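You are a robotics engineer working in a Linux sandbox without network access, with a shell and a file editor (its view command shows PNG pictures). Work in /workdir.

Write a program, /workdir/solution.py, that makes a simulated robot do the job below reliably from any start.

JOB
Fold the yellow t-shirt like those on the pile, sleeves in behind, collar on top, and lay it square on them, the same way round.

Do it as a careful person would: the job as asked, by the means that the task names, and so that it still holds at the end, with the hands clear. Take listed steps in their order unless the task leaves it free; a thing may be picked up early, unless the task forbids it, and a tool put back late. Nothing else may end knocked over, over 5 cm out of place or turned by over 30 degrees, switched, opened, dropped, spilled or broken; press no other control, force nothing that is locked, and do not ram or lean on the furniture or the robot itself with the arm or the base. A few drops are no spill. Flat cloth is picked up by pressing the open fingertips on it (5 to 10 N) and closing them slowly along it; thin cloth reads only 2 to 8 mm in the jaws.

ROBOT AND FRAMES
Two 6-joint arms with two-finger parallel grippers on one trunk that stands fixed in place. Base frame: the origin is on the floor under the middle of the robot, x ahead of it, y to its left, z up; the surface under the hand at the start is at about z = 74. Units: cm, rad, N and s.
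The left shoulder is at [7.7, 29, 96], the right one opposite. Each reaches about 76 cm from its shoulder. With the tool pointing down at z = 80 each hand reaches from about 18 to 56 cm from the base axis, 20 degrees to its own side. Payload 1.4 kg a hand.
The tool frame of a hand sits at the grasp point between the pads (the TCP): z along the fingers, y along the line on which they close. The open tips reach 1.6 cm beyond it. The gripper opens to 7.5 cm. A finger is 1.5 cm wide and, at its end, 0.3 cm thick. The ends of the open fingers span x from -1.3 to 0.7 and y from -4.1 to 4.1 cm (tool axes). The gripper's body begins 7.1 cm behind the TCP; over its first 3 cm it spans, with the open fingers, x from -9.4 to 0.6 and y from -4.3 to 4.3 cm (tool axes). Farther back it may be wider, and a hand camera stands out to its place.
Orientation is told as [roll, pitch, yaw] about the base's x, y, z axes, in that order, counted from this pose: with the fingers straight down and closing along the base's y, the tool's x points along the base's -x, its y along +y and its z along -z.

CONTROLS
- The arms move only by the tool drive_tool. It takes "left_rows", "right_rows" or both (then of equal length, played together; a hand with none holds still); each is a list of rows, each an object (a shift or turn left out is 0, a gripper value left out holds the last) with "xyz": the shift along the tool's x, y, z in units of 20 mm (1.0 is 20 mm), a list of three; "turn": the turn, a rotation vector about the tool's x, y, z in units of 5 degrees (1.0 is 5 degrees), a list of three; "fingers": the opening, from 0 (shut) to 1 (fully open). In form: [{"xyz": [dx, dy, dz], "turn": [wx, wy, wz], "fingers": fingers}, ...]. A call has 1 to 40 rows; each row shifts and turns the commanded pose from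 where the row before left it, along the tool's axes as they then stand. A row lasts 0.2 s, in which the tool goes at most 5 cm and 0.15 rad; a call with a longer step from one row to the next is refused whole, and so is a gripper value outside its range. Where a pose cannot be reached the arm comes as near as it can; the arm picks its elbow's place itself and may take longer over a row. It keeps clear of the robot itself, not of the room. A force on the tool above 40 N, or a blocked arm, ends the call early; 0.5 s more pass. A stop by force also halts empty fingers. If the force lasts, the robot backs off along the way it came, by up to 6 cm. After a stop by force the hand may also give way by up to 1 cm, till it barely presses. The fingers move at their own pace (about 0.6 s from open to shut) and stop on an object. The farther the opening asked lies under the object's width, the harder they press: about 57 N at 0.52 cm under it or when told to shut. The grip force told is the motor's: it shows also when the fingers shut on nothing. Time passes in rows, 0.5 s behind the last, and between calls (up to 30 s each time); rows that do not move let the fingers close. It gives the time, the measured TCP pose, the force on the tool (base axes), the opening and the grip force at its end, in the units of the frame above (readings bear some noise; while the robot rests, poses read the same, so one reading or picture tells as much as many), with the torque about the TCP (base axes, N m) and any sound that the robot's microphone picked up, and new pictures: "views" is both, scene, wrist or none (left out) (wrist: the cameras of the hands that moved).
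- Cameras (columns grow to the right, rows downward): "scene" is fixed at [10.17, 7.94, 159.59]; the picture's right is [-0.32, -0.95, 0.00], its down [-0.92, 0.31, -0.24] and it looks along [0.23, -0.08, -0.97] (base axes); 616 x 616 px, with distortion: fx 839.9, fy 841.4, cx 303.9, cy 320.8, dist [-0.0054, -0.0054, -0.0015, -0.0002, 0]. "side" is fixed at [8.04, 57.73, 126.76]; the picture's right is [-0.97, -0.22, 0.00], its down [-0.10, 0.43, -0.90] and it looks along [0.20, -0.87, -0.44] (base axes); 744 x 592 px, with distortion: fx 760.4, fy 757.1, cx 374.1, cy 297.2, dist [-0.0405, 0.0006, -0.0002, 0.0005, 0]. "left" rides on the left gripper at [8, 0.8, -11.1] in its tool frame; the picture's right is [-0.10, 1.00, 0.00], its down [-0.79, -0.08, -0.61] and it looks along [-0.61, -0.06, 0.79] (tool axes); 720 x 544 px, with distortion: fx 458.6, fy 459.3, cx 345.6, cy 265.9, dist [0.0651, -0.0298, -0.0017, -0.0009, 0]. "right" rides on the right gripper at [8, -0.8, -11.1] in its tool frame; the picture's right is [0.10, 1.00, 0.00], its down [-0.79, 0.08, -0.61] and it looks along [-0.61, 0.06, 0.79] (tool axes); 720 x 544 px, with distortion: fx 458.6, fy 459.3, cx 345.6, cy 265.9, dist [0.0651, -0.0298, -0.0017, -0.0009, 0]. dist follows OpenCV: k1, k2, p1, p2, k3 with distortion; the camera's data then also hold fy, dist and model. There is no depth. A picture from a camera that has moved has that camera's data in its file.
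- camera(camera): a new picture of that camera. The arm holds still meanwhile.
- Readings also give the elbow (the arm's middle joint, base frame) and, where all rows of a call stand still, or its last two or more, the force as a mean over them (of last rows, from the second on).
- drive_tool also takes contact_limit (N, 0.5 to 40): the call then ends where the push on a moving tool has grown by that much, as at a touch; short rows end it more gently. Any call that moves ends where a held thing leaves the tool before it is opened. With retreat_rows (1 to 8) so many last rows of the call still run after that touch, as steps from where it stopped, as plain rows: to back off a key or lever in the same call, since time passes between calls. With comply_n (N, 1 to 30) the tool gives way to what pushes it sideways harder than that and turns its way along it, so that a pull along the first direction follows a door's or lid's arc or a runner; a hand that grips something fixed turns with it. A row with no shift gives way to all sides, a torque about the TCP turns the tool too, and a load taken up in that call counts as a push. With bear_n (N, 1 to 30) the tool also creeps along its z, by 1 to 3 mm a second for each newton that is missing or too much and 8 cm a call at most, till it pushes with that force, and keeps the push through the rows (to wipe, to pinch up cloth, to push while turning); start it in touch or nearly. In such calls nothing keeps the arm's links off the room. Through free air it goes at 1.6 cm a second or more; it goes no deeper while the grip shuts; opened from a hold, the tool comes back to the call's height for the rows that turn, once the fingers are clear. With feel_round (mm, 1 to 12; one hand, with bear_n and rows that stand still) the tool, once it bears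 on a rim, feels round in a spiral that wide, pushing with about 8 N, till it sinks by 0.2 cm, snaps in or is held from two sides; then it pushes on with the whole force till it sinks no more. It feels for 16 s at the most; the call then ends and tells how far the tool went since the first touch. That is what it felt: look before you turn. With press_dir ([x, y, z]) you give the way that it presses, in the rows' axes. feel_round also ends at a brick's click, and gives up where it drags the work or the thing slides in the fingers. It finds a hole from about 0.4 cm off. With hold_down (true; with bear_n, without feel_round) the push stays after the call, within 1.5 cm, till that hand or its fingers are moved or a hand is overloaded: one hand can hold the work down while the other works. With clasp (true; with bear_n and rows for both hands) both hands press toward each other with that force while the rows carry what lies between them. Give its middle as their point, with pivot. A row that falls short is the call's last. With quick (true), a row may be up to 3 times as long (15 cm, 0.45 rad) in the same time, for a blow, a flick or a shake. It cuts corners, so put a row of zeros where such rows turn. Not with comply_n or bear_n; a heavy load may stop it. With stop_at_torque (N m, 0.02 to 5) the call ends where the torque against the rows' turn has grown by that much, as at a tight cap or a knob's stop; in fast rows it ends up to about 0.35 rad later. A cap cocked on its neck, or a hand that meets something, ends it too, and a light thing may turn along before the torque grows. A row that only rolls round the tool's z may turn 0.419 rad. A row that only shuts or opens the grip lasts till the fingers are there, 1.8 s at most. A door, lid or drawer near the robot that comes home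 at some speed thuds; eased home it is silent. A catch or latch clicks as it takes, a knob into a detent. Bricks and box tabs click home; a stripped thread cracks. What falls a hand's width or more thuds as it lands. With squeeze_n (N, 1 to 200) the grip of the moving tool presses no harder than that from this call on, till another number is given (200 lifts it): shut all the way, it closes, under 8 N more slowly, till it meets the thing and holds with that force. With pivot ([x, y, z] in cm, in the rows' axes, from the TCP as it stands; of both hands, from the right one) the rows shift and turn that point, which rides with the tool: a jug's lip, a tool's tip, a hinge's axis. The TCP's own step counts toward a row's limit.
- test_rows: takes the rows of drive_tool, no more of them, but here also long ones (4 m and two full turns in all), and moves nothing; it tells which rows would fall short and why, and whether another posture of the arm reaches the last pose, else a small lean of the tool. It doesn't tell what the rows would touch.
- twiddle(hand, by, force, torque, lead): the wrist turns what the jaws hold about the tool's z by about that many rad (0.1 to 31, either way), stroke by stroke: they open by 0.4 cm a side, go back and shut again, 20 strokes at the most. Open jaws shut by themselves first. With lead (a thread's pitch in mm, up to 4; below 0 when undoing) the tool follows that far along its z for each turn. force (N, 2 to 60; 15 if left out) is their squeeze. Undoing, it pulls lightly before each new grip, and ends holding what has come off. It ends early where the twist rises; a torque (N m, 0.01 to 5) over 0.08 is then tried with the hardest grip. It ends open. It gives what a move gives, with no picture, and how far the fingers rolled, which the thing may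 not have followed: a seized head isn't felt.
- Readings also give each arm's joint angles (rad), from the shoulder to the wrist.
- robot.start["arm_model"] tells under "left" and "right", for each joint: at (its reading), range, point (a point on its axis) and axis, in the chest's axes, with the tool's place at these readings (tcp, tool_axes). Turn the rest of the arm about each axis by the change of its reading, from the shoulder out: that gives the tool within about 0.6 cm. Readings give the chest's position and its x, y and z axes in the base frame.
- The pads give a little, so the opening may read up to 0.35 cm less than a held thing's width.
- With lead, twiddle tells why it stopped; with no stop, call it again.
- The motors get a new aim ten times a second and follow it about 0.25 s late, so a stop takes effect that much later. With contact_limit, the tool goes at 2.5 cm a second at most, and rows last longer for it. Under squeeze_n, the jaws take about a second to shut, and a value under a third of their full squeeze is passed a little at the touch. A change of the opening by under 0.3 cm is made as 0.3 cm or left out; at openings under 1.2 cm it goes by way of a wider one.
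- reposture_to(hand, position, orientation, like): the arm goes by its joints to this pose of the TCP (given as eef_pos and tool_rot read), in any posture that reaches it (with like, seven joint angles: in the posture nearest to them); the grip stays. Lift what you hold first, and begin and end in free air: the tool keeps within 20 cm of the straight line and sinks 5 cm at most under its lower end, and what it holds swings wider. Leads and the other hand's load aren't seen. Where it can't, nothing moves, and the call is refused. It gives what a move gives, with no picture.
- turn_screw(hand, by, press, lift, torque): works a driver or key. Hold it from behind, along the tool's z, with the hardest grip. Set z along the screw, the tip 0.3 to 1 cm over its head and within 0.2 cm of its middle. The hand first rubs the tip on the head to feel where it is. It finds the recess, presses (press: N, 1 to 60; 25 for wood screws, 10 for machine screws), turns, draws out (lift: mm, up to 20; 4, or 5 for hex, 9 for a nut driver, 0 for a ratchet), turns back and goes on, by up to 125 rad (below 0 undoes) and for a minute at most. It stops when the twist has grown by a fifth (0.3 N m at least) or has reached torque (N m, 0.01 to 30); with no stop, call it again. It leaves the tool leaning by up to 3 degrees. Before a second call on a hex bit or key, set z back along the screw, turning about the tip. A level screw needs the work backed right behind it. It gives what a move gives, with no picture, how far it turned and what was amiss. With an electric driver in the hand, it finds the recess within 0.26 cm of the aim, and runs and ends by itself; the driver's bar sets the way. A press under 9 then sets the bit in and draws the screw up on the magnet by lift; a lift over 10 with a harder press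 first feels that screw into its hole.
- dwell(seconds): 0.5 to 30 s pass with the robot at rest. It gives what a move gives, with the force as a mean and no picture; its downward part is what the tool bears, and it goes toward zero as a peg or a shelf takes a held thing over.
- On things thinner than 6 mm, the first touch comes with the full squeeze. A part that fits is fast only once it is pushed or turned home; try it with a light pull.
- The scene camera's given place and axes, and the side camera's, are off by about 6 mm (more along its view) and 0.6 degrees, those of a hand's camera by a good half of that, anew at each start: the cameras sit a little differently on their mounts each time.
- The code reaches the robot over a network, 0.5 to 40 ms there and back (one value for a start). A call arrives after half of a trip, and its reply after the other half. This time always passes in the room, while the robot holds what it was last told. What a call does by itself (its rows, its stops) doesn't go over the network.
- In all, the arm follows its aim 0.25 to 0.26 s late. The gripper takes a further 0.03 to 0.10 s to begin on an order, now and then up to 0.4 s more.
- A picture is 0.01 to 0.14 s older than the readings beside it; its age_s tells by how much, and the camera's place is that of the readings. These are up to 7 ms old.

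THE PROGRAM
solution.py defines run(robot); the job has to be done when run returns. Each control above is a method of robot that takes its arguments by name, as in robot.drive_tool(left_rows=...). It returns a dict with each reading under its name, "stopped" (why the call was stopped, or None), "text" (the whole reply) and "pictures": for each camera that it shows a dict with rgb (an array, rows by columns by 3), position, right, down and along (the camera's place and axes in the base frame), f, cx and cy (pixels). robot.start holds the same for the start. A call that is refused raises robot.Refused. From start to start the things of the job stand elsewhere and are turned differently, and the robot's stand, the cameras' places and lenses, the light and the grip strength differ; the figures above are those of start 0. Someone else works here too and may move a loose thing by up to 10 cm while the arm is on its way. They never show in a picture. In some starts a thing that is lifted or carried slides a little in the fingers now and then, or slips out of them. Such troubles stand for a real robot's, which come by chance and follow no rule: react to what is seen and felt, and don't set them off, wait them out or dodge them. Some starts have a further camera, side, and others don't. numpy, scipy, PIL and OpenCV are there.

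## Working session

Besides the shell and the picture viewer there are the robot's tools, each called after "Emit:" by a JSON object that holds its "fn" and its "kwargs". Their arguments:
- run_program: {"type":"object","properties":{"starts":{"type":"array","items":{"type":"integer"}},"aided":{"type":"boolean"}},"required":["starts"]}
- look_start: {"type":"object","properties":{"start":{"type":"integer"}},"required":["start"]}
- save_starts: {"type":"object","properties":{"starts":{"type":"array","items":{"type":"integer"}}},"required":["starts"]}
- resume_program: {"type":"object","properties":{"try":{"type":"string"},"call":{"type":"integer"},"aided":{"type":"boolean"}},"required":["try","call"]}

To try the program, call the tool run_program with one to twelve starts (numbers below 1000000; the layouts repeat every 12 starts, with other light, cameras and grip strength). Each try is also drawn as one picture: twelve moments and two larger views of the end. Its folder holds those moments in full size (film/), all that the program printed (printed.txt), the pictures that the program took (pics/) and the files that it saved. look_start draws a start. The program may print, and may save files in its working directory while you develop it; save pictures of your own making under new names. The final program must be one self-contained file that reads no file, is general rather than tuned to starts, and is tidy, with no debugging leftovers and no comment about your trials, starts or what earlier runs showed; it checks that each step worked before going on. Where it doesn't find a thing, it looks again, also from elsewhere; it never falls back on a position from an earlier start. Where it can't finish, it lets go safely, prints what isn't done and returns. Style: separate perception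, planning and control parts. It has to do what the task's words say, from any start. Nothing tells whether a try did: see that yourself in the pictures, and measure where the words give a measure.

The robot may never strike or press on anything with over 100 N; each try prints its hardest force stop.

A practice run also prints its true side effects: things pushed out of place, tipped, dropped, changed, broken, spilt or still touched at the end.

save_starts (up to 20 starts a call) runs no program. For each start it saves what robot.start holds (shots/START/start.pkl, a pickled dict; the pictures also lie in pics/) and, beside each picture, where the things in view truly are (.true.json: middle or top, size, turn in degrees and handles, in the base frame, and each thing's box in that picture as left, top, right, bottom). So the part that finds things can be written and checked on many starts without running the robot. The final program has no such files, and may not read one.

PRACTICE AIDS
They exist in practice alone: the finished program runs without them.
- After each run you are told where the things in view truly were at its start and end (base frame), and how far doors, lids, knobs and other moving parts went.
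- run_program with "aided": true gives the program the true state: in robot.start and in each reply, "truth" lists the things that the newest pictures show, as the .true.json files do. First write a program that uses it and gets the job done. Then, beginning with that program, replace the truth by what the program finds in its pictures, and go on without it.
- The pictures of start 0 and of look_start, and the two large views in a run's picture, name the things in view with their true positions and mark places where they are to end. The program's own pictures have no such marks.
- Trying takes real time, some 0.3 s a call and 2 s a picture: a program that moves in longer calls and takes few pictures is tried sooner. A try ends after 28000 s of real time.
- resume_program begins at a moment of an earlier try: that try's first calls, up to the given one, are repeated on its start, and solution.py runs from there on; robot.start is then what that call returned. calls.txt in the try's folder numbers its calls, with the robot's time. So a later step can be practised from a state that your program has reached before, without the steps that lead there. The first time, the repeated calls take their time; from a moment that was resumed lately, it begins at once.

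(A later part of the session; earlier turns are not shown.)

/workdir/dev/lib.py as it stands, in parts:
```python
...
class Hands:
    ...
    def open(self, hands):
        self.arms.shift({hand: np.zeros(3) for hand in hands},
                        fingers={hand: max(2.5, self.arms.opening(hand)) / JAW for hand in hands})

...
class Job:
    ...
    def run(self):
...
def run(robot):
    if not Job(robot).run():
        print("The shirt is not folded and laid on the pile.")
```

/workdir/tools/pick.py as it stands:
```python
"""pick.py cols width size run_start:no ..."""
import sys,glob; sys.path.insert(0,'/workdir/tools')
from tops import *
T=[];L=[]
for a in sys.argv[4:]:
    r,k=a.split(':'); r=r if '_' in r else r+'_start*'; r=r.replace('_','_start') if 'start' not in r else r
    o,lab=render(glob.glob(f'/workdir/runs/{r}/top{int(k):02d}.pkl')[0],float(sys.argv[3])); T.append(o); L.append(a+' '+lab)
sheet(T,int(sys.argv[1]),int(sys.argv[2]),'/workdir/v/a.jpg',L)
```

```bash
cd /workdir; cat src/d_motion.py src/f_control.py
```

```text
# ======================================================================================
# Planning: arm motions
# ======================================================================================

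@dataclass
class Goal:
    """Where the fingertips are to go. The tool's axes are given, or left to the planner."""
    tip: np.ndarray
    axes: np.ndarray = None
    yaw: float = None        # yaw and lean are wished for, where axes is not given
    lean: np.ndarray = None
    fingers: float = None


@dataclass
class Pinch:
    """A hold on the cloth's edge: one finger stands on the cloth at place, the other sweeps the edge toward it."""
    place: np.ndarray
    outward: np.ndarray
    opening: float = 3.8
    height: float = 0.3
    strictness: float = 10.0     # the cost of closing askew to outward
    twist: float = 0.0           # how far the wrist will have to turn while it holds
    scoop: float = 0.0           # the outer finger is lowered by this tilt, to reach the table beside a stack
    yaw: float = None            # of a hand that holds cloth already, and cannot turn round

    @property
    def middle(self):
        return self.place + self.outward * self.opening / 2


class MotionPlanner:
    """Chooses the tool's orientation along given fingertip paths, clear of joint stops, robot and room."""

    PLINTH = np.array([16.6, 44.0, 88.0])     # front, side and top of the beam that bears the arms
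    NODE_SPACING = 6.0
    ROW_TURN = 0.135
    POSTURES = np.radians(np.array([(yaw, out, across) for yaw in range(-105, 106, 15)
                                    for out in range(-36, 101, 8) for across in (-28, -14, 0, 14, 28)], float))

    PINCHES = np.radians(np.array([(side + skew, lean) for side in (-90, 90) for skew in range(-60, 61, 10)
                                   for lean in range(-60, 61, 6)], float))
    CAMERA = np.array([8.0, 0.0, -12.7])      # from the fingertips, in tool axes
    SIGHT = np.array([-0.37, 0.0, 0.93])      # through the middle of the picture's free half

    def __init__(self, arms, room):
        self.arms, self.room = arms, room
        steps = (self.POSTURES[:, None] - self.POSTURES[None]).astype(np.float32)
        self.change = (steps ** 2).sum(-1)
        self.caution = 0.0       # cm added to the margins, where the robot refuses a path

    def strain(self, hand, joints, spare, reserve):
        """How far (about cm) an arm comes too near its joints' stops and its full reach."""
        gaps = 20 * (self.arms[hand].joint_room(joints) - 0.07), spare - reserve
        return sum(np.maximum(self.caution - gap, 0) for gap in gaps)

    def violation(self, hand, tip, axes, reserve=0.8):
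        """How far (about cm) poses go beyond what is safe; 0 where they are fine.

        The robot judges its own limits by the joints as read; the room meets the arm where it truly is."""
        arm, radius = self.arms[hand], ArmModel.RADII[ArmModel.HAND]
        joints, spare = arm.solve(tip - arm.offset, axes)
        balls = arm.balls(joints - arm.errors)[..., ArmModel.HAND, :]
        body = arm.balls(joints)[..., ArmModel.BODY, :] + arm.offset
        beyond = np.abs(balls) - self.PLINTH
        beyond[..., 0] = balls[..., 0] - self.PLINTH[0]
        plinth = box_distance(beyond) - radius
        column, other_column = (np.hypot(self.arms[each].distance(balls), np.maximum(balls[..., 2] - 108, 0)) - radius
                                for each in (hand, OTHER[hand]))
        pole = length(balls[..., :2]) - radius
        ground = body[..., 2] - ArmModel.RADII[ArmModel.BODY] - self.room.height(body)
        gaps = plinth.min(-1) - 2.0, column.min(-1) - 10.0, other_column.min(-1) - 8.0, pole.min(-1) - 8.0
        return (self.strain(hand, joints - arm.errors, spare, reserve) + np.maximum(2.0 - ground.min(-1), 0)
                + sum(np.maximum(self.caution - gap, 0) for gap in gaps) + np.maximum(1.0 - self.room.off_pile(tip), 0))

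    def crowding(self, balls, other_balls):
        """Like violation, for the gap between the arms, for every pair of poses; a wide gap is liked best."""
        radii, gap = ArmModel.RADII + 1.3 * (ArmModel.BALLS[:, 0] < 6), np.inf
        for mine, others in zip(balls, other_balls):
            gaps = cdist(mine.reshape(-1, 3), others.reshape(-1, 3)).reshape(mine.shape[:-1] + (-1, len(radii)))
            gap = np.minimum(gap, (gaps - radii - radii[:, None, None]).min((-1, -3)) - self.caution)
        return np.maximum(3.5 - gap, 0) + 0.004 * np.clip(9.5 - gap, 0, 6) ** 2

    def balls(self, hand, tip, axes):
        """The arm's balls: first where they truly are, then where the robot takes them to be."""
        arm = self.arms[hand]
        joints = arm.solve(tip - arm.offset, axes)[0]
        return np.array([arm.balls(joints) + arm.offset, arm.balls(joints - arm.errors)])

    def posture_of(self, hand, tip, axes):
        bearing = self.arms[hand].bearing(tip)
        yaw, lean = yaw_and_lean(axes)
        return np.array([wrap(yaw - bearing), lean @ direction(bearing), lean @ left_of(direction(bearing))])

    def axes_of(self, hand, tip, postures):
        bearing = self.arms[hand].bearing(tip)
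        out = direction(bearing)
        return tool_axes(bearing + postures[..., 0], postures[..., 1:2] * out + postures[..., 2:3] * left_of(out))

    def viewpoint(self, hand, target, distance, posture, other_pose):
        """A safe pose, near that posture, from which the hand's camera sees target beside the fingers."""
        axes = self.axes_of(hand, target, self.POSTURES)
        stretch = np.array([0.8, 1.0, 1.25, 1.55])[:, None]
        tips = target - axes @ self.CAMERA - distance * stretch[..., None] * (axes @ self.SIGHT)
        axes = np.broadcast_to(axes, tips.shape + (3,))
        cost = ((self.POSTURES - posture) ** 2 @ [0.4, 1, 1] + 2 * (stretch - 1) ** 2
                + 5 * np.maximum(TABLE_Z + TRAVEL - tips[..., 2], 0)
                + 5 * self.violation(hand, tips, axes)
                + 5 * self.crowding(self.balls(hand, tips, axes), self.balls(OTHER[hand], *other_pose))[..., 0])
        best = np.unravel_index(cost.argmin(), cost.shape)
        return Goal(tips[best], axes[best], fingers=1.0)

    def pinch_postures(self, hand, pinch):
        """Axes with both fingertips level, and how awkward each is."""
        turn, lean = self.PINCHES.T
        yaw = turn + heading(pinch.outward)
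        roll = wrap(yaw - self.arms[hand].bearing(pinch.middle))
        cost = (0.04 * roll ** 2 + 0.04 * (roll + pinch.twist) ** 2 + 4 * np.maximum(np.abs(roll + pinch.twist) - 1.8, 0) ** 2
                + lean ** 2 + pinch.strictness * np.cos(turn) ** 2)
        if pinch.yaw is not None:
            cost += 100 * (np.abs(wrap(yaw - pinch.yaw)) > np.pi / 2)
        tilt = rotation(np.c_[direction(yaw), 0 * yaw] * pinch.scoop * np.sign(turn)[:, None])
        return tilt @ tool_axes(yaw, lean[:, None] * direction(yaw)), cost

    def pinch_options(self, hand, pinch):
        """The best axes for a pinch, their cost and their balls."""
        tip = above(pinch.middle, pinch.height)
        axes, cost = self.pinch_postures(hand, pinch)
        balls = self.balls(hand, tip, axes)
        fingers = self.room.off_pile(balls[0, :, ArmModel.FINGERS]) - ArmModel.RADII[ArmModel.FINGERS]
        cost += 5 * (self.violation(hand, tip, axes, reserve=2.0) + np.maximum(1.0 - fingers.min(-1), 0))
        order = cost.argsort()[:80]
        return axes[order], cost[order], balls[:, order]

    def pinch_axes(self, pinches):
        """Tool axes for pinches (hand: Pinch) that are made together, and the cost of that choice."""
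        options = {hand: self.pinch_options(hand, pinch) for hand, pinch in pinches.items()}
        if len(options) == 1:
            (hand, (axes, cost, _)), = options.items()
            return {hand: axes[0]}, cost[0]
        (left, left_cost, left_balls), (right, right_cost, right_balls) = (options[hand] for hand in HANDS)
        cost = left_cost[:, None] + right_cost + 5 * self.crowding(left_balls, right_balls)
        i, j = np.unravel_index(cost.argmin(), cost.shape)
        return {"left": left[i], "right": right[j]}, cost[i, j]

    def orient(self, hand, nodes, other_balls):
        """Axes for each node, by dynamic programming over a grid of postures."""
        options, back, total = [], [], np.zeros(1)
        for i, node in enumerate(nodes):
            if node.axes is None:
                postures = self.POSTURES
                axes = self.axes_of(hand, node.tip, postures)
                cost = postures ** 2 @ [0.05, 0.25, 0.5]
                if node.yaw is not None:
                    cost += 0.8 * wrap(postures[:, 0] + self.arms[hand].bearing(node.tip) - node.yaw) ** 2
                if node.lean is not None:
                    cost += 2.0 * ((axes[:, :2, 2] - unit(node.lean) * math.sin(length(node.lean))) ** 2).sum(-1)
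                alone = self.violation(hand, node.tip, axes)
                cost += 5 * alone
                if other_balls is not None:
                    near = alone < alone.min() + 1.0
                    cost[near] += 5 * self.crowding(self.balls(hand, node.tip, axes[near]), other_balls[:, i])[:, 0]
                    cost[~near] += 50
            else:
                postures, axes, cost = self.posture_of(hand, node.tip, node.axes)[None], node.axes[None], 0.0
            if options:
                before = options[-1][0]
                change = self.change if len(before) == len(postures) > 1 else \
                    ((postures[:, None] - before[None]) ** 2).sum(-1)
                through = 4 * change + total.astype(np.float32)
                back.append(through.argmin(1))
                total = through.min(1) + cost
            options.append((postures, axes))
        picks = [int(total.argmin())]
        for step in reversed(back):
            picks.append(step[picks[-1]])
        return np.array([axes[pick] for (_, axes), pick in zip(options, reversed(picks))])

    def worst(self, paths):
        """The worst violation along both arms' paths (hand: tips, axes), which run in step."""
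        crowding = np.diagonal(self.crowding(*(self.balls(hand, *paths[hand]) for hand in HANDS)))
        violation = crowding + sum(self.violation(hand, *paths[hand]) for hand in HANDS)
        easing = violation <= np.minimum.accumulate(violation) + 0.05      # the way out of a tight spot
        return violation[~easing].max(initial=violation[-1])

    def plan(self, poses, goals, speed):
        """Tracks from poses (hand: tip, axes) through goals (hand: list of Goal), both hands in step.

        A track holds a tip, axes and fingers for each row. Returns the tracks and the worst violation."""
        nodes, ends = {hand: [Goal(*poses[hand])] for hand in goals}, []
        for leg in zip(*goals.values()):
            count = max(length(goal.tip - nodes[hand][-1].tip) for hand, goal in zip(goals, leg))
            count = max(1, math.ceil(count / (self.NODE_SPACING - self.caution)))
            for hand, goal in zip(goals, leg):
                last = nodes[hand][-1]
                steady = last.axes is not None and goal.axes is not None and np.abs(last.axes - goal.axes).max() < 0.1
                nodes[hand] += [Goal(last.tip + (goal.tip - last.tip) * i / count, goal.axes if steady else None,
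                                     goal.yaw, goal.lean) for i in range(1, count)] + [goal]
            ends.append(len(nodes[hand]) - 1)

        def still(count):
            return {hand: [np.repeat(part[None], count, 0) for part in poses[hand]] for hand in HANDS if hand not in goals}

        paths = still(ends[-1] + 1)
        for hand in list(goals) * len(goals):
            if hand not in paths or self.worst(paths) > 0.05:
                other = self.balls(OTHER[hand], *paths[OTHER[hand]]) if OTHER[hand] in paths else None
                paths[hand] = np.array([node.tip for node in nodes[hand]], float), self.orient(hand, nodes[hand], other)
        tracks = self.timed({hand: paths[hand] for hand in goals}, goals, ends, speed)
        rows = {hand: [np.array(part) for part in zip(poses[hand], *(row[:2] for row in track))]
                for hand, track in tracks.items()}
        return tracks, self.worst({**still(len(tracks[hand]) + 1), **rows})

    def timed(self, paths, goals, ends, speed):
        """Cuts paths into rows of at most speed cm, with a row's end at each goal."""
        turns = {hand: rotation_vector(np.swapaxes(axes[:-1], 1, 2) @ axes[1:]) for hand, (_, axes) in paths.items()}
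        spans = np.max([np.maximum(length(np.diff(tips, axis=0)) / speed, length(turns[hand]) / self.ROW_TURN)
                        for hand, (tips, _) in paths.items()], 0)
        clock = np.r_[0, np.cumsum(spans + 1e-6)]
        tracks = {hand: [] for hand in paths}
        for leg, (first, last) in enumerate(zip([0] + ends, ends)):
            moments = np.linspace(clock[first], clock[last], math.ceil(clock[last] - clock[first]) + 1)[1:]
            for place in np.interp(moments, clock, np.arange(len(clock))):
                node = min(int(place), last - 1)
                part = place - node
                for hand, (tips, axes) in paths.items():
                    tracks[hand].append((tips[node] * (1 - part) + tips[node + 1] * part,
                                         axes[node] @ rotation(turns[hand][node] * part), goals[hand][leg].fingers))
        return tracks


# ======================================================================================
# Control: the arms
# ======================================================================================

class Arms:
    """Drives the two arms by fingertip poses and keeps track of what they were last told."""

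    MAX_ROWS = 40

    def __init__(self, robot, planner, calibration):
        self.robot, self.planner, self.calibration = robot, planner, calibration
        self.reading = dict(robot.start)
        self.sent = {hand: self.read_pose(hand) for hand in HANDS}      # in the robot's own figures
        self.told = {}                                                  # the same, corrected
        self.recalibrate()

    def recalibrate(self, hands=HANDS):
        self.told.update({hand: self.calibration.true_pose(hand, *self.sent[hand]) for hand in hands})

    def read_pose(self, hand):
        """Fingertip position and tool axes as read."""
        axes = Rotation.from_euler("xyz", self.reading[hand + "_tool_rot"]).as_matrix() @ FINGERS_DOWN
        return np.array(self.reading[hand + "_eef_pos"]) + fingertip(axes), axes

    def pose(self, hand):
        return self.calibration.true_pose(hand, *self.read_pose(hand))

    def tip(self, hand):
        return self.pose(hand)[0]

    def opening(self, hand):
        return self.reading[hand + "_gripper_width"]

    def force(self, hand):
        return np.array(self.reading[hand + "_wrist_force"])

    def rows(self, hand, track):
        """Rows that follow a track, and the pose that they end in as the robot counts."""
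        tip, axes = self.sent[hand]
        rows = []
        for *pose, fingers in track:
            next_tip, next_axes = self.calibration.read_pose(hand, *pose)
            shift = axes.T @ ((next_tip - fingertip(next_axes)) - (tip - fingertip(axes)))
            rows.append({"xyz": (shift / 2).round(4).tolist(),
                         "turn": (rotation_vector(axes.T @ next_axes) / math.radians(5)).round(4).tolist()})
            if fingers is not None:
                rows[-1]["fingers"] = float(fingers)
            tip, axes = next_tip, next_axes
        return rows, (tip, axes)

    def play(self, tracks, **options):
        """Plays tracks (hand: a tip, axes and fingers for each row). Returns whether a touch ended them."""
        count = len(next(iter(tracks.values())))
        for first in range(0, count, self.MAX_ROWS):
            rows = {hand: self.rows(hand, track[first:first + self.MAX_ROWS]) for hand, track in tracks.items()}
            reply = self.robot.drive_tool(**{hand + "_rows": rows[hand][0] for hand in rows}, **options)
            self.reading.update(reply)
            stopped = reply["stopped"] or next((text for key, text in reply.items() if "out of reach" in key), "")
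            touched = "contact_limit" in options and "as much as was asked" in stopped
            for hand, (_, end) in rows.items():
                if touched:
                    (tip, axes), way = self.sent[hand], unit(end[0] - self.sent[hand][0])
                    self.sent[hand] = tip + way * (way @ (self.read_pose(hand)[0] - tip)), axes
                else:
                    self.sent[hand] = self.read_pose(hand) if stopped else self.without_drift(hand, *end)
                    if "bear_n" in options:
                        self.sent[hand][0][2] = self.read_pose(hand)[0][2]
            self.recalibrate(rows)
            trace(self, reply, rows)  # DEV
            if touched:
                return True
            if stopped:
                raise Trouble("a move ended early: " + str(stopped))
        return False

    def without_drift(self, hand, sent_tip, sent_axes):
        """In free air the tool rests near its command; what lies beyond that is an error in our books."""
        if length(self.force(hand)) > 6.0:
            return sent_tip, sent_axes
        tip, axes = self.read_pose(hand)
        shift, turn = tip - sent_tip, rotation_vector(axes @ sent_axes.T)
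        return (sent_tip + unit(shift) * max(0.0, length(shift) - 0.7),
                rotation(unit(turn) * max(0.0, length(turn) - 0.035)) @ sent_axes)

    def in_reach(self, tracks):
        count = len(next(iter(tracks.values())))
        picks = np.unique(np.linspace(count - 1, 0, self.MAX_ROWS).round().astype(int))
        rows = {hand + "_rows": self.rows(hand, [track[i] for i in picks])[0] for hand, track in tracks.items()}
        verdict = self.robot.test_rows(**rows)["text"]
        if "fall short" in verdict: log("  TEST", verdict[:200])  # DEV
        return "fall short" not in verdict

    def move(self, goals, speed=4.0, **options):
        """Moves through goals (hand: Goal or list of them) at so many cm a row; widens the margins where need be."""
        goals = {hand: list(way) if isinstance(way, (list, tuple)) else [way] for hand, way in goals.items()}
        for caution in (0.0, 1.2, 2.5):
            self.planner.caution = caution
            tracks, violation = self.planner.plan(self.told, goals, speed)
            self.planner.caution = 0.0
            if violation > 0.15: log("  violation", round(violation, 2))  # DEV
            if violation < 1.6 + caution and self.in_reach(tracks):
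                return self.play(tracks, **options)
        raise Trouble("no safe way for the arms")

    def shift(self, shifts, speed=2.0, fingers=None, **options):
        """Moves hands straight by shifts (hand: vector) without turning them."""
        count = max(1, math.ceil(max(length(np.asarray(shift, float)) for shift in shifts.values()) / speed))
        return self.play({hand: [(self.told[hand][0] + np.asarray(shift) * i / count, self.told[hand][1],
                                  fingers and fingers[hand])
                                 for i in range(1, count + 1)] for hand, shift in shifts.items()}, **options)

    def settle(self, hands):
        self.shift({hand: np.zeros(3) for hand in hands})

    def view(self, camera):
        reply = self.robot.camera(camera=camera)
        self.reading["truth"] = reply.get("truth", [])  # DEV
        return self.calibration.apply(View(camera, reply["pictures"][camera],
                                           self.read_pose(camera) if camera in HANDS else None))
```

```bash
cd /workdir; cat dev/devtools.py tools/build.py tools/brief.py; cat src/b_cameras.py | head -70
```

```text
import json,glob,time,os,pickle,numpy as np,cv2
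from scipy.spatial.transform import Rotation as _R
np.set_printoptions(precision=1,suppress=True,linewidth=250,legacy='1.25')
_log=None; _t=[time.time()]; T0=time.time(); N=[0]
def log(*a):
    global _log
    if not os.getcwd().startswith('/workdir/runs'): return print(*a)
    if _log is None: _log=open('log.txt','a')
    print(*a,file=_log,flush=True)
def truth(arms,name='yellow'):
    for t in arms.reading.get('truth',[]):
        if name in t['name']: return t
def tlog(arms):
    y=truth(arms)
    if y: log('  T',y['own_corners'],y['neck'],y['lies_open'],y['top_z']); return np.array(y['own_corners']),np.array(y['neck'])
def trace(arms,reply,hands):
    H=('left','right')
    with open('cmd.jsonl','a') as f: f.write(json.dumps({'t':arms.reading['time_s'],'p':{h:arms.read_pose(h)[0].tolist() for h in H},'sent':{h:[arms.sent[h][0].tolist(),arms.sent[h][1].tolist()] for h in H}})+'\n')
    o=f"t={reply['time_s']} ({time.time()-_t[0]:.0f}s)"; _t[0]=time.time()
    for h in hands:
        p,R=arms.pose(h); c,C=arms.told[h]
        o+=f" {h[0]}:{p} e{p-c} {np.degrees(np.linalg.norm(_R.from_matrix(R@C.T).as_rotvec())):.1f}d F{arms.force(h).round(0)} w{arms.opening(h)}"
    ex={k[:150]:str(v)[:100] for k,v in reply.items() if k not in arms.robot.start and k not in('pictures','truth','text') and not any(w in k for w in('allow','mean','stop'))}
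    log(o.replace('  ',' '),(reply['stopped'] or '')[:80].replace('the force on the tool changed by as much as was asked','touch'),ex or '')
def dump(arms,top):
    N[0]+=1; tlog(arms)
    cl=top.cloth
    if not cl.any(): return
    c=np.argwhere(cl); lo=np.maximum(c.min(0)-60,0); hi=c.max(0)+60; sl=(slice(lo[0],hi[0]),slice(lo[1],hi[1]))
    pickle.dump(dict(low=top.grid.place(lo),step=top.grid.step,height=top.height,classes=top.classes[sl],pattern=top.pattern[sl].astype(np.float16),colours=top.colours[sl],truth=arms.reading.get('truth'),t=arms.reading['time_s']),open(f'top{N[0]:02d}.pkl','wb'))
    log('  SURVEY',N[0],'area',round(top.grid.area(cl)),'t',arms.reading['time_s'],'cpu',round(time.process_time()),'real',round(time.time()-T0))
def mark(points):
    f=f'top{N[0]:02d}.pkl'
    if os.path.exists(f): d=pickle.load(open(f,'rb')); d['marks']=points; pickle.dump(d,open(f,'wb'))
def save_state(**k): pickle.dump(k,open('state.pkl','wb'))
def resume(arms):
    H=('left','right'); found=None
    if arms.reading['time_s']>0:
        best=9
        for f in sorted(glob.glob(f'/workdir/runs/*_start{start_no()}/cmd.jsonl')):
            for l in open(f):
                e=json.loads(l)
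                if 'sent' in e and abs(e['t']-arms.reading['time_s'])<20:
                    d=max(np.abs(np.array(e['p'][h])-arms.read_pose(h)[0]).max() for h in H)+0.01*abs(e['t']-arms.reading['time_s'])
                    if d<=best: best=d; arms.sent={h:(np.array(e['sent'][h][0]),np.array(e['sent'][h][1])) for h in H}; found=f
        log('match',round(best,2))
        log('resumed',found)
        st=pickle.load(open(os.path.dirname(found)+'/state.pkl','rb')); pickle.dump(st,open('state.pkl','wb'))
        if len(st['errors']['left'])==12: st['errors']=pickle.load(open(f'/workdir/dev/err{start_no()}.pkl','rb'))
        arms.calibration.adopt(st['errors']); arms.recalibrate()
        return st
def start_of(robot):
    return robot.start if 'arm_model' in robot.start else pickle.load(open(f'/workdir/shots/{start_no() if start_no()<60 else 0}/start.pkl','rb'))
def start_no(): return int(os.getcwd().split('start')[-1].split('_')[0])
def overlay(view,pts,name,marks=()):
    im=view.rgb[...,::-1].copy()
    for p in view.project(pts):
        if abs(p).max()<2000: cv2.circle(im,tuple(int(x) for x in p),1,(255,0,255),-1)
    for m in marks: cv2.drawMarker(im,tuple(int(x) for x in view.project(np.asarray(m))),(255,255,0),cv2.MARKER_CROSS,14,1)
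    cv2.imwrite(name,im)
def show(f):
    o=f'({f.origin[0]:.1f},{f.origin[1]:.1f},{np.degrees(f.turn)%360:.0f})'
    if hasattr(f,'folds'): o+=' folds'+str([(round(np.degrees(a)%360),round(float(d),1)) for a,d in f.folds])+f' misfit {f.misfit:.2f}'
    if hasattr(f,'size'): o+=f' size {f.size} h{f.height} fill {f.filled:.2f} stray {f.stray:.1f}'
    return o
def _pack(x): return (type(x).__name__,dict(x.__dict__)) if hasattr(x,'origin') else x
def _unpack(x,G): return G[x[0]](**x[1]) if isinstance(x,tuple) else x
KEYS=('lane','tip_lays','hangs','flaps','expected'); CFG={'stop':(),'max_t':1e9,'steps':99}
def calls():
    return CFG.get('calls',0)
def checkpoint(job,step):
    t=job.arms.reading['time_s']; log('STEP',step.__name__,'t',t,'call',calls())
    st=dict(step=step.__name__,errors=job.arms.calibration.errors,seen=job.room.seen,pile=_pack(job.room.pile),sent=job.arms.sent,t=t,call=calls(),
            p={h:job.arms.read_pose(h)[0] for h in('left','right')},**{k:_pack(getattr(job,k)) for k in KEYS})
    pickle.dump(st,open(f'state{calls():04d}.pkl','wb')); CFG['steps']-=1
    return step.__name__ in CFG['stop'] or t>CFG['max_t'] or CFG['steps']<0
def restore(job):
    A=job.arms; t=A.reading['time_s']
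    class Counting:
        def __init__(s,r): s.r=r
        def __getattr__(s,k):
            f=getattr(s.r,k)
            if not callable(f) or k=='Refused': return f
            def g(**kw): CFG['calls']=calls()+1; return f(**kw)
            return g
    A.robot=Counting(A.robot)
    if t==0: return None
    best=(9,)
    for f in sorted(glob.glob(f'/workdir/runs/*_start{start_no()}/state0*.pkl')):
        s=pickle.load(open(f,'rb')); d=max(np.abs(s['p'][h]-A.read_pose(h)[0]).max() for h in s['p'])+0.1*abs(s['t']-t)
        if d<best[0]-1e-6: best=(d,f,s)
    d,f,s=best; log('resumed',f,round(d,2)); G=type(job).__init__.__globals__; CFG['calls']=s['call']
    A.sent={h:(v[0]+A.read_pose(h)[0]-s['p'][h],v[1]) for h,v in s['sent'].items()}; A.calibration.adopt(s['errors']); A.recalibrate(); job.room.seen=s['seen']; job.room.pile=_unpack(s['pile'],G); job.room.update()
    for k in KEYS:
        if k in s: setattr(job,k,_unpack(s[k],G))
    return getattr(job,s['step'])
def variant(first): return int(os.path.basename(os.getcwd())[:3])-first
def start_of(robot):
    if 'arm_model' in robot.start:
        if os.getcwd().startswith('/workdir/runs'): pickle.dump({k:v for k,v in robot.start.items() if k in('arm_model','chest position')},open(f'/workdir/dev/models/{start_no()}.pkl','wb'))
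        return robot.start
    return pickle.load(open(f'/workdir/dev/models/{start_no()}.pkl','rb'))

def snap(arms):
    if not CFG.get('snap'): return
    for c in CFG['snap']:
        try: arms.robot.camera(camera=c)
        except Exception as e: pass
"""build.py dev [exp.py | python text] | lib | final"""
import sys,glob,re,os
src=''.join(open(f).read() for f in sorted(glob.glob('/workdir/src/*.py')))
if sys.argv[1]=='final':
    src=''.join(l for l in src.splitlines(True) if not l.rstrip().endswith('# DEV'))
    open('/workdir/solution.py','w').write(src)
else:
    src="import sys; sys.path.insert(0,'/workdir/dev')\nfrom devtools import *\n"+src
    open('/workdir/dev/lib.py','w').write(src)
    src+='''
_run=run
def run(robot):
    import traceback
    try: _run(robot)
    except Exception: log(traceback.format_exc()[-900:]); print('EXC')
    log('END cpu',round(time.process_time()),'real',round(time.time()-T0))
'''
    for a in sys.argv[2:]: src+='\n'+(open(a).read() if os.path.exists(a) else a)+'\n'
    if sys.argv[1]=='dev': open('/workdir/solution.py','w').write(src)
"""brief.py run [starts]: one line per start"""
import sys,glob,re
dirs=sorted(glob.glob(f'/workdir/runs/{sys.argv[1]}_start*'),key=lambda d:int(d.split('start')[-1]))
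if len(sys.argv)>2: dirs=[d for d in dirs if d.split('start')[-1] in sys.argv[2:]]
for d in dirs:
    o=d.split('/')[-1][4:].replace('start','')+': '; t=0
    for l in open(d+'/log.txt'):
        l=l.strip()
        if l.startswith('STEP'): t=l.split()[3]; c=l.split()[5]
        if l.startswith('LAY '):
            k={'one':'A','ends':'B','side':'C','hem':'H','shoulders':'S'}[l.split()[1]]
            o+=k.lower() if l.endswith('7.0') else k
            if k=='S': o+=f'@{c}'
        if l.startswith('weak'): o+='~'
        if l.startswith('FLAT'): o+=f"[{re.search(r'misfit (.{4})',l)[1]}@{c}]"
        if l.startswith('FLAP'): o+='f'
        if l.startswith('HALVE'): o+=f' half@{c}'
        if l.startswith('PACKET'): o+=f' P@{c}'
        if l.startswith('FINAL'): o+=' '+re.sub(r'FINAL \S+','FIN',l)
        if l.startswith('TROUBLE'): o+=' !'+l[8:48]+'! '
        if 'leant' in l: o+=' LEANT '
        if l.startswith('Traceback') or 'Error' in l: o+=' EXC '+l[:80]
        if l.startswith('END '): o+=f' |t{t} '+l[4:]
    print(o)


# ======================================================================================
# Perception: cameras and their calibration
# ======================================================================================

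NOTHING, UNKNOWN, TABLE, YELLOW, RED, BLUE = range(6)


def colour_classes(rgb):
    """Sorts pixels by two log ratios: one that a colour cast leaves alone, one taken against the table's."""
    red, green, blue = cv2.split(np.log(cv2.GaussianBlur(rgb.astype(np.float32), (0, 0), 1.0) + 4))
    greenish, warmth = green - red + 0.8 * (green - blue), red - blue
    table = (greenish > 0.2) & (warmth < 0.35)
    warmth -= np.median(warmth[table]) if table.mean() > 0.02 else -0.1
    classes = np.full(greenish.shape, UNKNOWN, np.uint8)
    classes[greenish > 0.17] = TABLE
    classes[(greenish > 0.12) & (warmth > 0.55)] = YELLOW
    classes[greenish < -0.3] = RED
    classes[(greenish < 0.17) & (warmth < -0.2)] = BLUE
    return classes


class View:
    """A picture and its camera; hand_pose is the pose as read of the hand that bears the camera."""

    def __init__(self, name, picture, hand_pose=None):
        self.name, self.hand_pose = name, hand_pose
        self.rgb = np.asarray(picture["rgb"])
        self.focus = np.array([picture["f"], picture.get("fy", picture["f"])])
        self.centre = np.array([picture["cx"], picture["cy"]])
        self.distortion = np.array(picture.get("dist", np.zeros(5)), float)
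        self.given = np.array(picture["position"], float), np.array([picture[key] for key in ("right", "down", "along")])
        self.position, self.axes = self.given
        self.classes = colour_classes(self.rgb)

    def correct(self, twist):
        self.position, self.axes = self.given[0] + twist[3:], self.given[1] @ rotation(twist[:3]).T

    def project(self, points):
        local = (points - self.position) @ self.axes.T
        x, y = np.moveaxis(local[..., :2] / np.maximum(local[..., 2:], 1e-3), -1, 0)
        k1, k2, p1, p2, k3 = self.distortion
        r2 = np.minimum(x * x + y * y, 1.5)
        gain = 1 + r2 * (k1 + r2 * (k2 + r2 * k3))
        bent = np.stack([x * gain + 2 * p1 * x * y + p2 * (r2 + 2 * x * x),
                         y * gain + 2 * p2 * x * y + p1 * (r2 + 2 * y * y)], -1)
        return np.where((r2 < 1.5)[..., None], bent * self.focus + self.centre, -1e3)

    def from_above(self, grid, height):
        """Colour classes and log brightness as they lie on a level plane at that height."""
        pixels = self.project(above(grid.points(), height)).astype(np.float32)
        shrink = grid.step * self.focus[0] * abs(self.axes[2, 2]) / (self.position[2] - TABLE_Z - height)
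        shade = cv2.GaussianBlur(self.rgb.mean(-1, dtype=np.float32), (0, 0), max(0.6, 0.5 * shrink))
        return (cv2.remap(self.classes, pixels, None, cv2.INTER_NEAREST, borderValue=NOTHING),
                cv2.remap(np.log(shade + 10), pixels, None, cv2.INTER_LINEAR, borderMode=cv2.BORDER_REPLICATE))


def fine_pattern(shade, cells):
    """Creases, seams and weave, without the light's slow changes."""
    return np.tanh(8 * (shade - cv2.GaussianBlur(shade, (0, 0), cells)))


class Calibration:
    """Finds the joints' offsets and the cameras' true places from features that several views share."""

    # An arm's errors: six joint offsets, a shift of the whole arm, and its camera's turn and shift.
    HAND_SPREAD = np.array([0.008, 0.006, 0.012, 0.05, 0.025, 0.045] + [0.25] * 3 + [0.006] * 3 + [0.22] * 3)
    FIXED_SPREAD = np.array([0.007] * 3 + [0.4] * 3)
    PLAY = np.array([0.001, 0.001, 0.001, 0.003, 0.003, 0.004])     # of each joint, anew in each view
```

```bash
cd /workdir; ls runs | sed 's/_start.*//' | uniq -c | awk '$1>2' | tail; for r in 052; do python3 tools/brief.py $r; done; cat tools/tops.py; cat dev/ytest.py | head -30
```

```text
      4 012
      8 014
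      3 015
     10 018
     10 019
     12 050
     12 051
     12 052
0: AAAABAAAABAAAAABS@364 |t623.4 cpu 51 real 1749
1: AAB~CHS@230[0.80@262]S@273[0.34@305]fff half@379 P@404 !the shirt is not folded neatly! AA |t647.2 cpu 62 real 1471
2: AABC~~C~~S@212[2.04@235]S@242[1.86@267]CCACs@381h |t632.4 cpu 59 real 1696
3: AABS@139[0.42@167]HS@192[2.11@212]AAAABCHHS@385~ |t628.4 cpu 60 real 1587
4: AAAABS@201[0.21@232]f~fff !the sides are not folded in neatly! S@335[2.33@362]C~S@397 |t629.7 cpu 57 real 1368
5: AAAABCS@189[0.30@230]ffff half@286 P@303~~ !a move ended early: stopped in row 18 (l! AABS@395 |t643.4 cpu 54 real 1756
6: AABS@137 !the shirt slipped out of the fingers! S@176[0.54@198]ffff !the sides are not folded in neatly! AAABS@330~[0.89@373]S@376[0.99@396]S@399[0.31@420]f |t647.2 cpu 55 real 1581
7: AAAC !no safe way for the arms! CAAAABAAAABA |t621.7 cpu 60 real 1643
8: AAAABAAB !a move ended early: stopped in row 9 (le! AACS@276~[1.74@303]HS@328[1.84@353]S@356[1.97@375]CA |t651.2 cpu 61 real 1756
9: AAABC~ !no safe way for the arms! s@196hC !no safe way for the arms! AAB~C |t627.5 cpu 60 real 1440
10: AAAs@126s@153s@193s@233s@272s@312AAB |t637.7 cpu 65 real 1333
11: AABCHHH~H~CAABCA |t635.8 cpu 58 real 1646
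"""tops.py run [starts] : sheet of surveys, one row per start"""
import sys,glob,pickle,cv2,numpy as np,re,os
sys.path.insert(0,'/workdir/tools'); from sheet import sheet
def render(f,size=62,marks=True,res=0.15):
    d=pickle.load(open(f,'rb')); im=d['colours']; st=d['step']; n=int(size/st)
    c=np.argwhere(d['classes']==3); ctr=(c.min(0)+c.max(0))//2 if len(c) else np.array(im.shape[:2])//2
    P=np.pad(im,((n,n),(n,n),(0,0))); lo=ctr-n//2; o=P[lo[0]+n:lo[0]+2*n,lo[1]+n:lo[1]+2*n][::-1,::-1,::-1].copy(); low=d['low']+lo*st
    o=np.clip(o*(150/max(np.percentile(o[...,2],90),60)),0,255).astype(np.uint8)
    px=lambda p:(int(n-1-(p[1]-low[1])/st),int(n-1-(p[0]-low[0])/st))
    for v in range(-60,100,10):
        cv2.putText(o,str(v),(px([0,v])[0]-8,n-3),0,0.35,(255,255,255)); cv2.putText(o,str(v),(0,px([v,0])[1]+3),0,0.35,(255,255,255))
    y=[t for t in (d['truth'] or []) if 'yellow' in t['name']]; lab=''
    if y and marks:
        for p,col in zip(y[0]['own_corners']+[y[0]['neck']],[(0,0,255)]*2+[(255,0,0)]*2+[(255,255,255)]): cv2.circle(o,px(p),4,col,1 if p[2]<74.35 else 2)
        lab=str(y[0]['lies_open'])
    for p in d.get('marks',[]): cv2.drawMarker(o,px(p),(255,0,255),cv2.MARKER_CROSS,10,2)
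    return o,lab
if __name__=='__main__':
    run=sys.argv[1]; w=int(os.environ.get('W',250)); size=float(os.environ.get('S',56)); sel=os.environ.get('K')
    dirs=sorted(glob.glob(f'/workdir/runs/{run}_start*'),key=lambda d:int(d.split('start')[-1]))
    if len(sys.argv)>2: dirs=[d for d in dirs if d.split('start')[-1] in sys.argv[2:]]
    rows=[eval(f"sorted(glob.glob(d+'/top*.pkl'))[{sel or ':'}]") for d in dirs]; m=max(map(len,rows)); T=[];L=[]
    cols=int(os.environ.get('C',0))
    for d,r in zip(dirs,rows):
        for k in range(len(r) if cols else m):
            if k<len(r): o,lab=render(r[k],size); T.append(o); L.append(d.split('start')[-1]+':'+r[k][-6:-4]+' '+lab)
            else: T.append(np.zeros((9,9,3),np.uint8)); L.append('')
    sheet(T,cols or m,w,'/workdir/v/a.jpg',L)
import sys,glob,pickle; sys.path.insert(0,'/workdir/dev')
from lib import *
def load(f):
    d=pickle.load(open(f,'rb')); sh=np.array(d['classes'].shape)
    t=TopView(Grid(d['low'],d['low']+sh*d['step'],d['step']),d['height']); t.classes=d['classes']; t.pattern=d['pattern'].astype(np.float32)
    y=[x for x in d['truth'] or [] if 'yellow' in x['name']]
    return t,(y[0] if y else None)
if __name__=='__main__':
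  R=[]
  for f in sorted(sum((glob.glob(f'/workdir/runs/{r}_start*/top*.pkl') for r in sys.argv[1:]),[])):
    try:
        t,y=load(f)
        if y is None or (t.classes==YELLOW).sum()<(t.classes==RED).sum(): continue
        t.finish()
    except Exception as e: continue
    k=Yoke.best(t); err=k.to_local(np.array(y['neck']))-Shirt.NECK
    R.append((k.misfit,f.split('/')[-2].replace('start','')+':'+str(int(f[-6:-4])),round(t.area),k.face,err,np.degrees(k.turn)%360,None if t.print_at is None else k.to_local(t.print_at)))
  R.sort(key=lambda r:r[0]); pickle.dump(R,open('/tmp/y.pkl','wb'))
  for face in (1,-1):
    print('face',face)
    print(' | '.join(f"{r[0]:.2f} {r[1]} a{r[2]} "+('ok' if length(r[4])<1.6 else f'BAD{length(r[4]):.0f}') for r in R if r[3]==face and r[0]<0.42))
```

```bash
cd /workdir; cat > tools/after.py <<'EOF'
"""after.py WORD run [run..]: the surveys that follow a log line starting with WORD; prints ids for pick.py"""
import sys,glob
ids=[]
for r in sys.argv[2:]:
    for d in sorted(glob.glob(f'/workdir/runs/{r}_start*'),key=lambda d:int(d.split('start')[-1])):
        on=False
        for l in open(d+'/log.txt'):
            l=l.strip()
            if l.startswith(sys.argv[1]): on=True
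            if l.startswith('TROUBLE'): on=False
            if l.startswith('SURVEY') and on: ids.append(f"{r}_{d.split('start')[-1]}:{l.split()[1]}"); on=False
print(' '.join(ids))
EOF
python3 tools/pick.py 6 300 60 $(python3 tools/after.py "LAY ends" 052)
```

```text
(no output)
```

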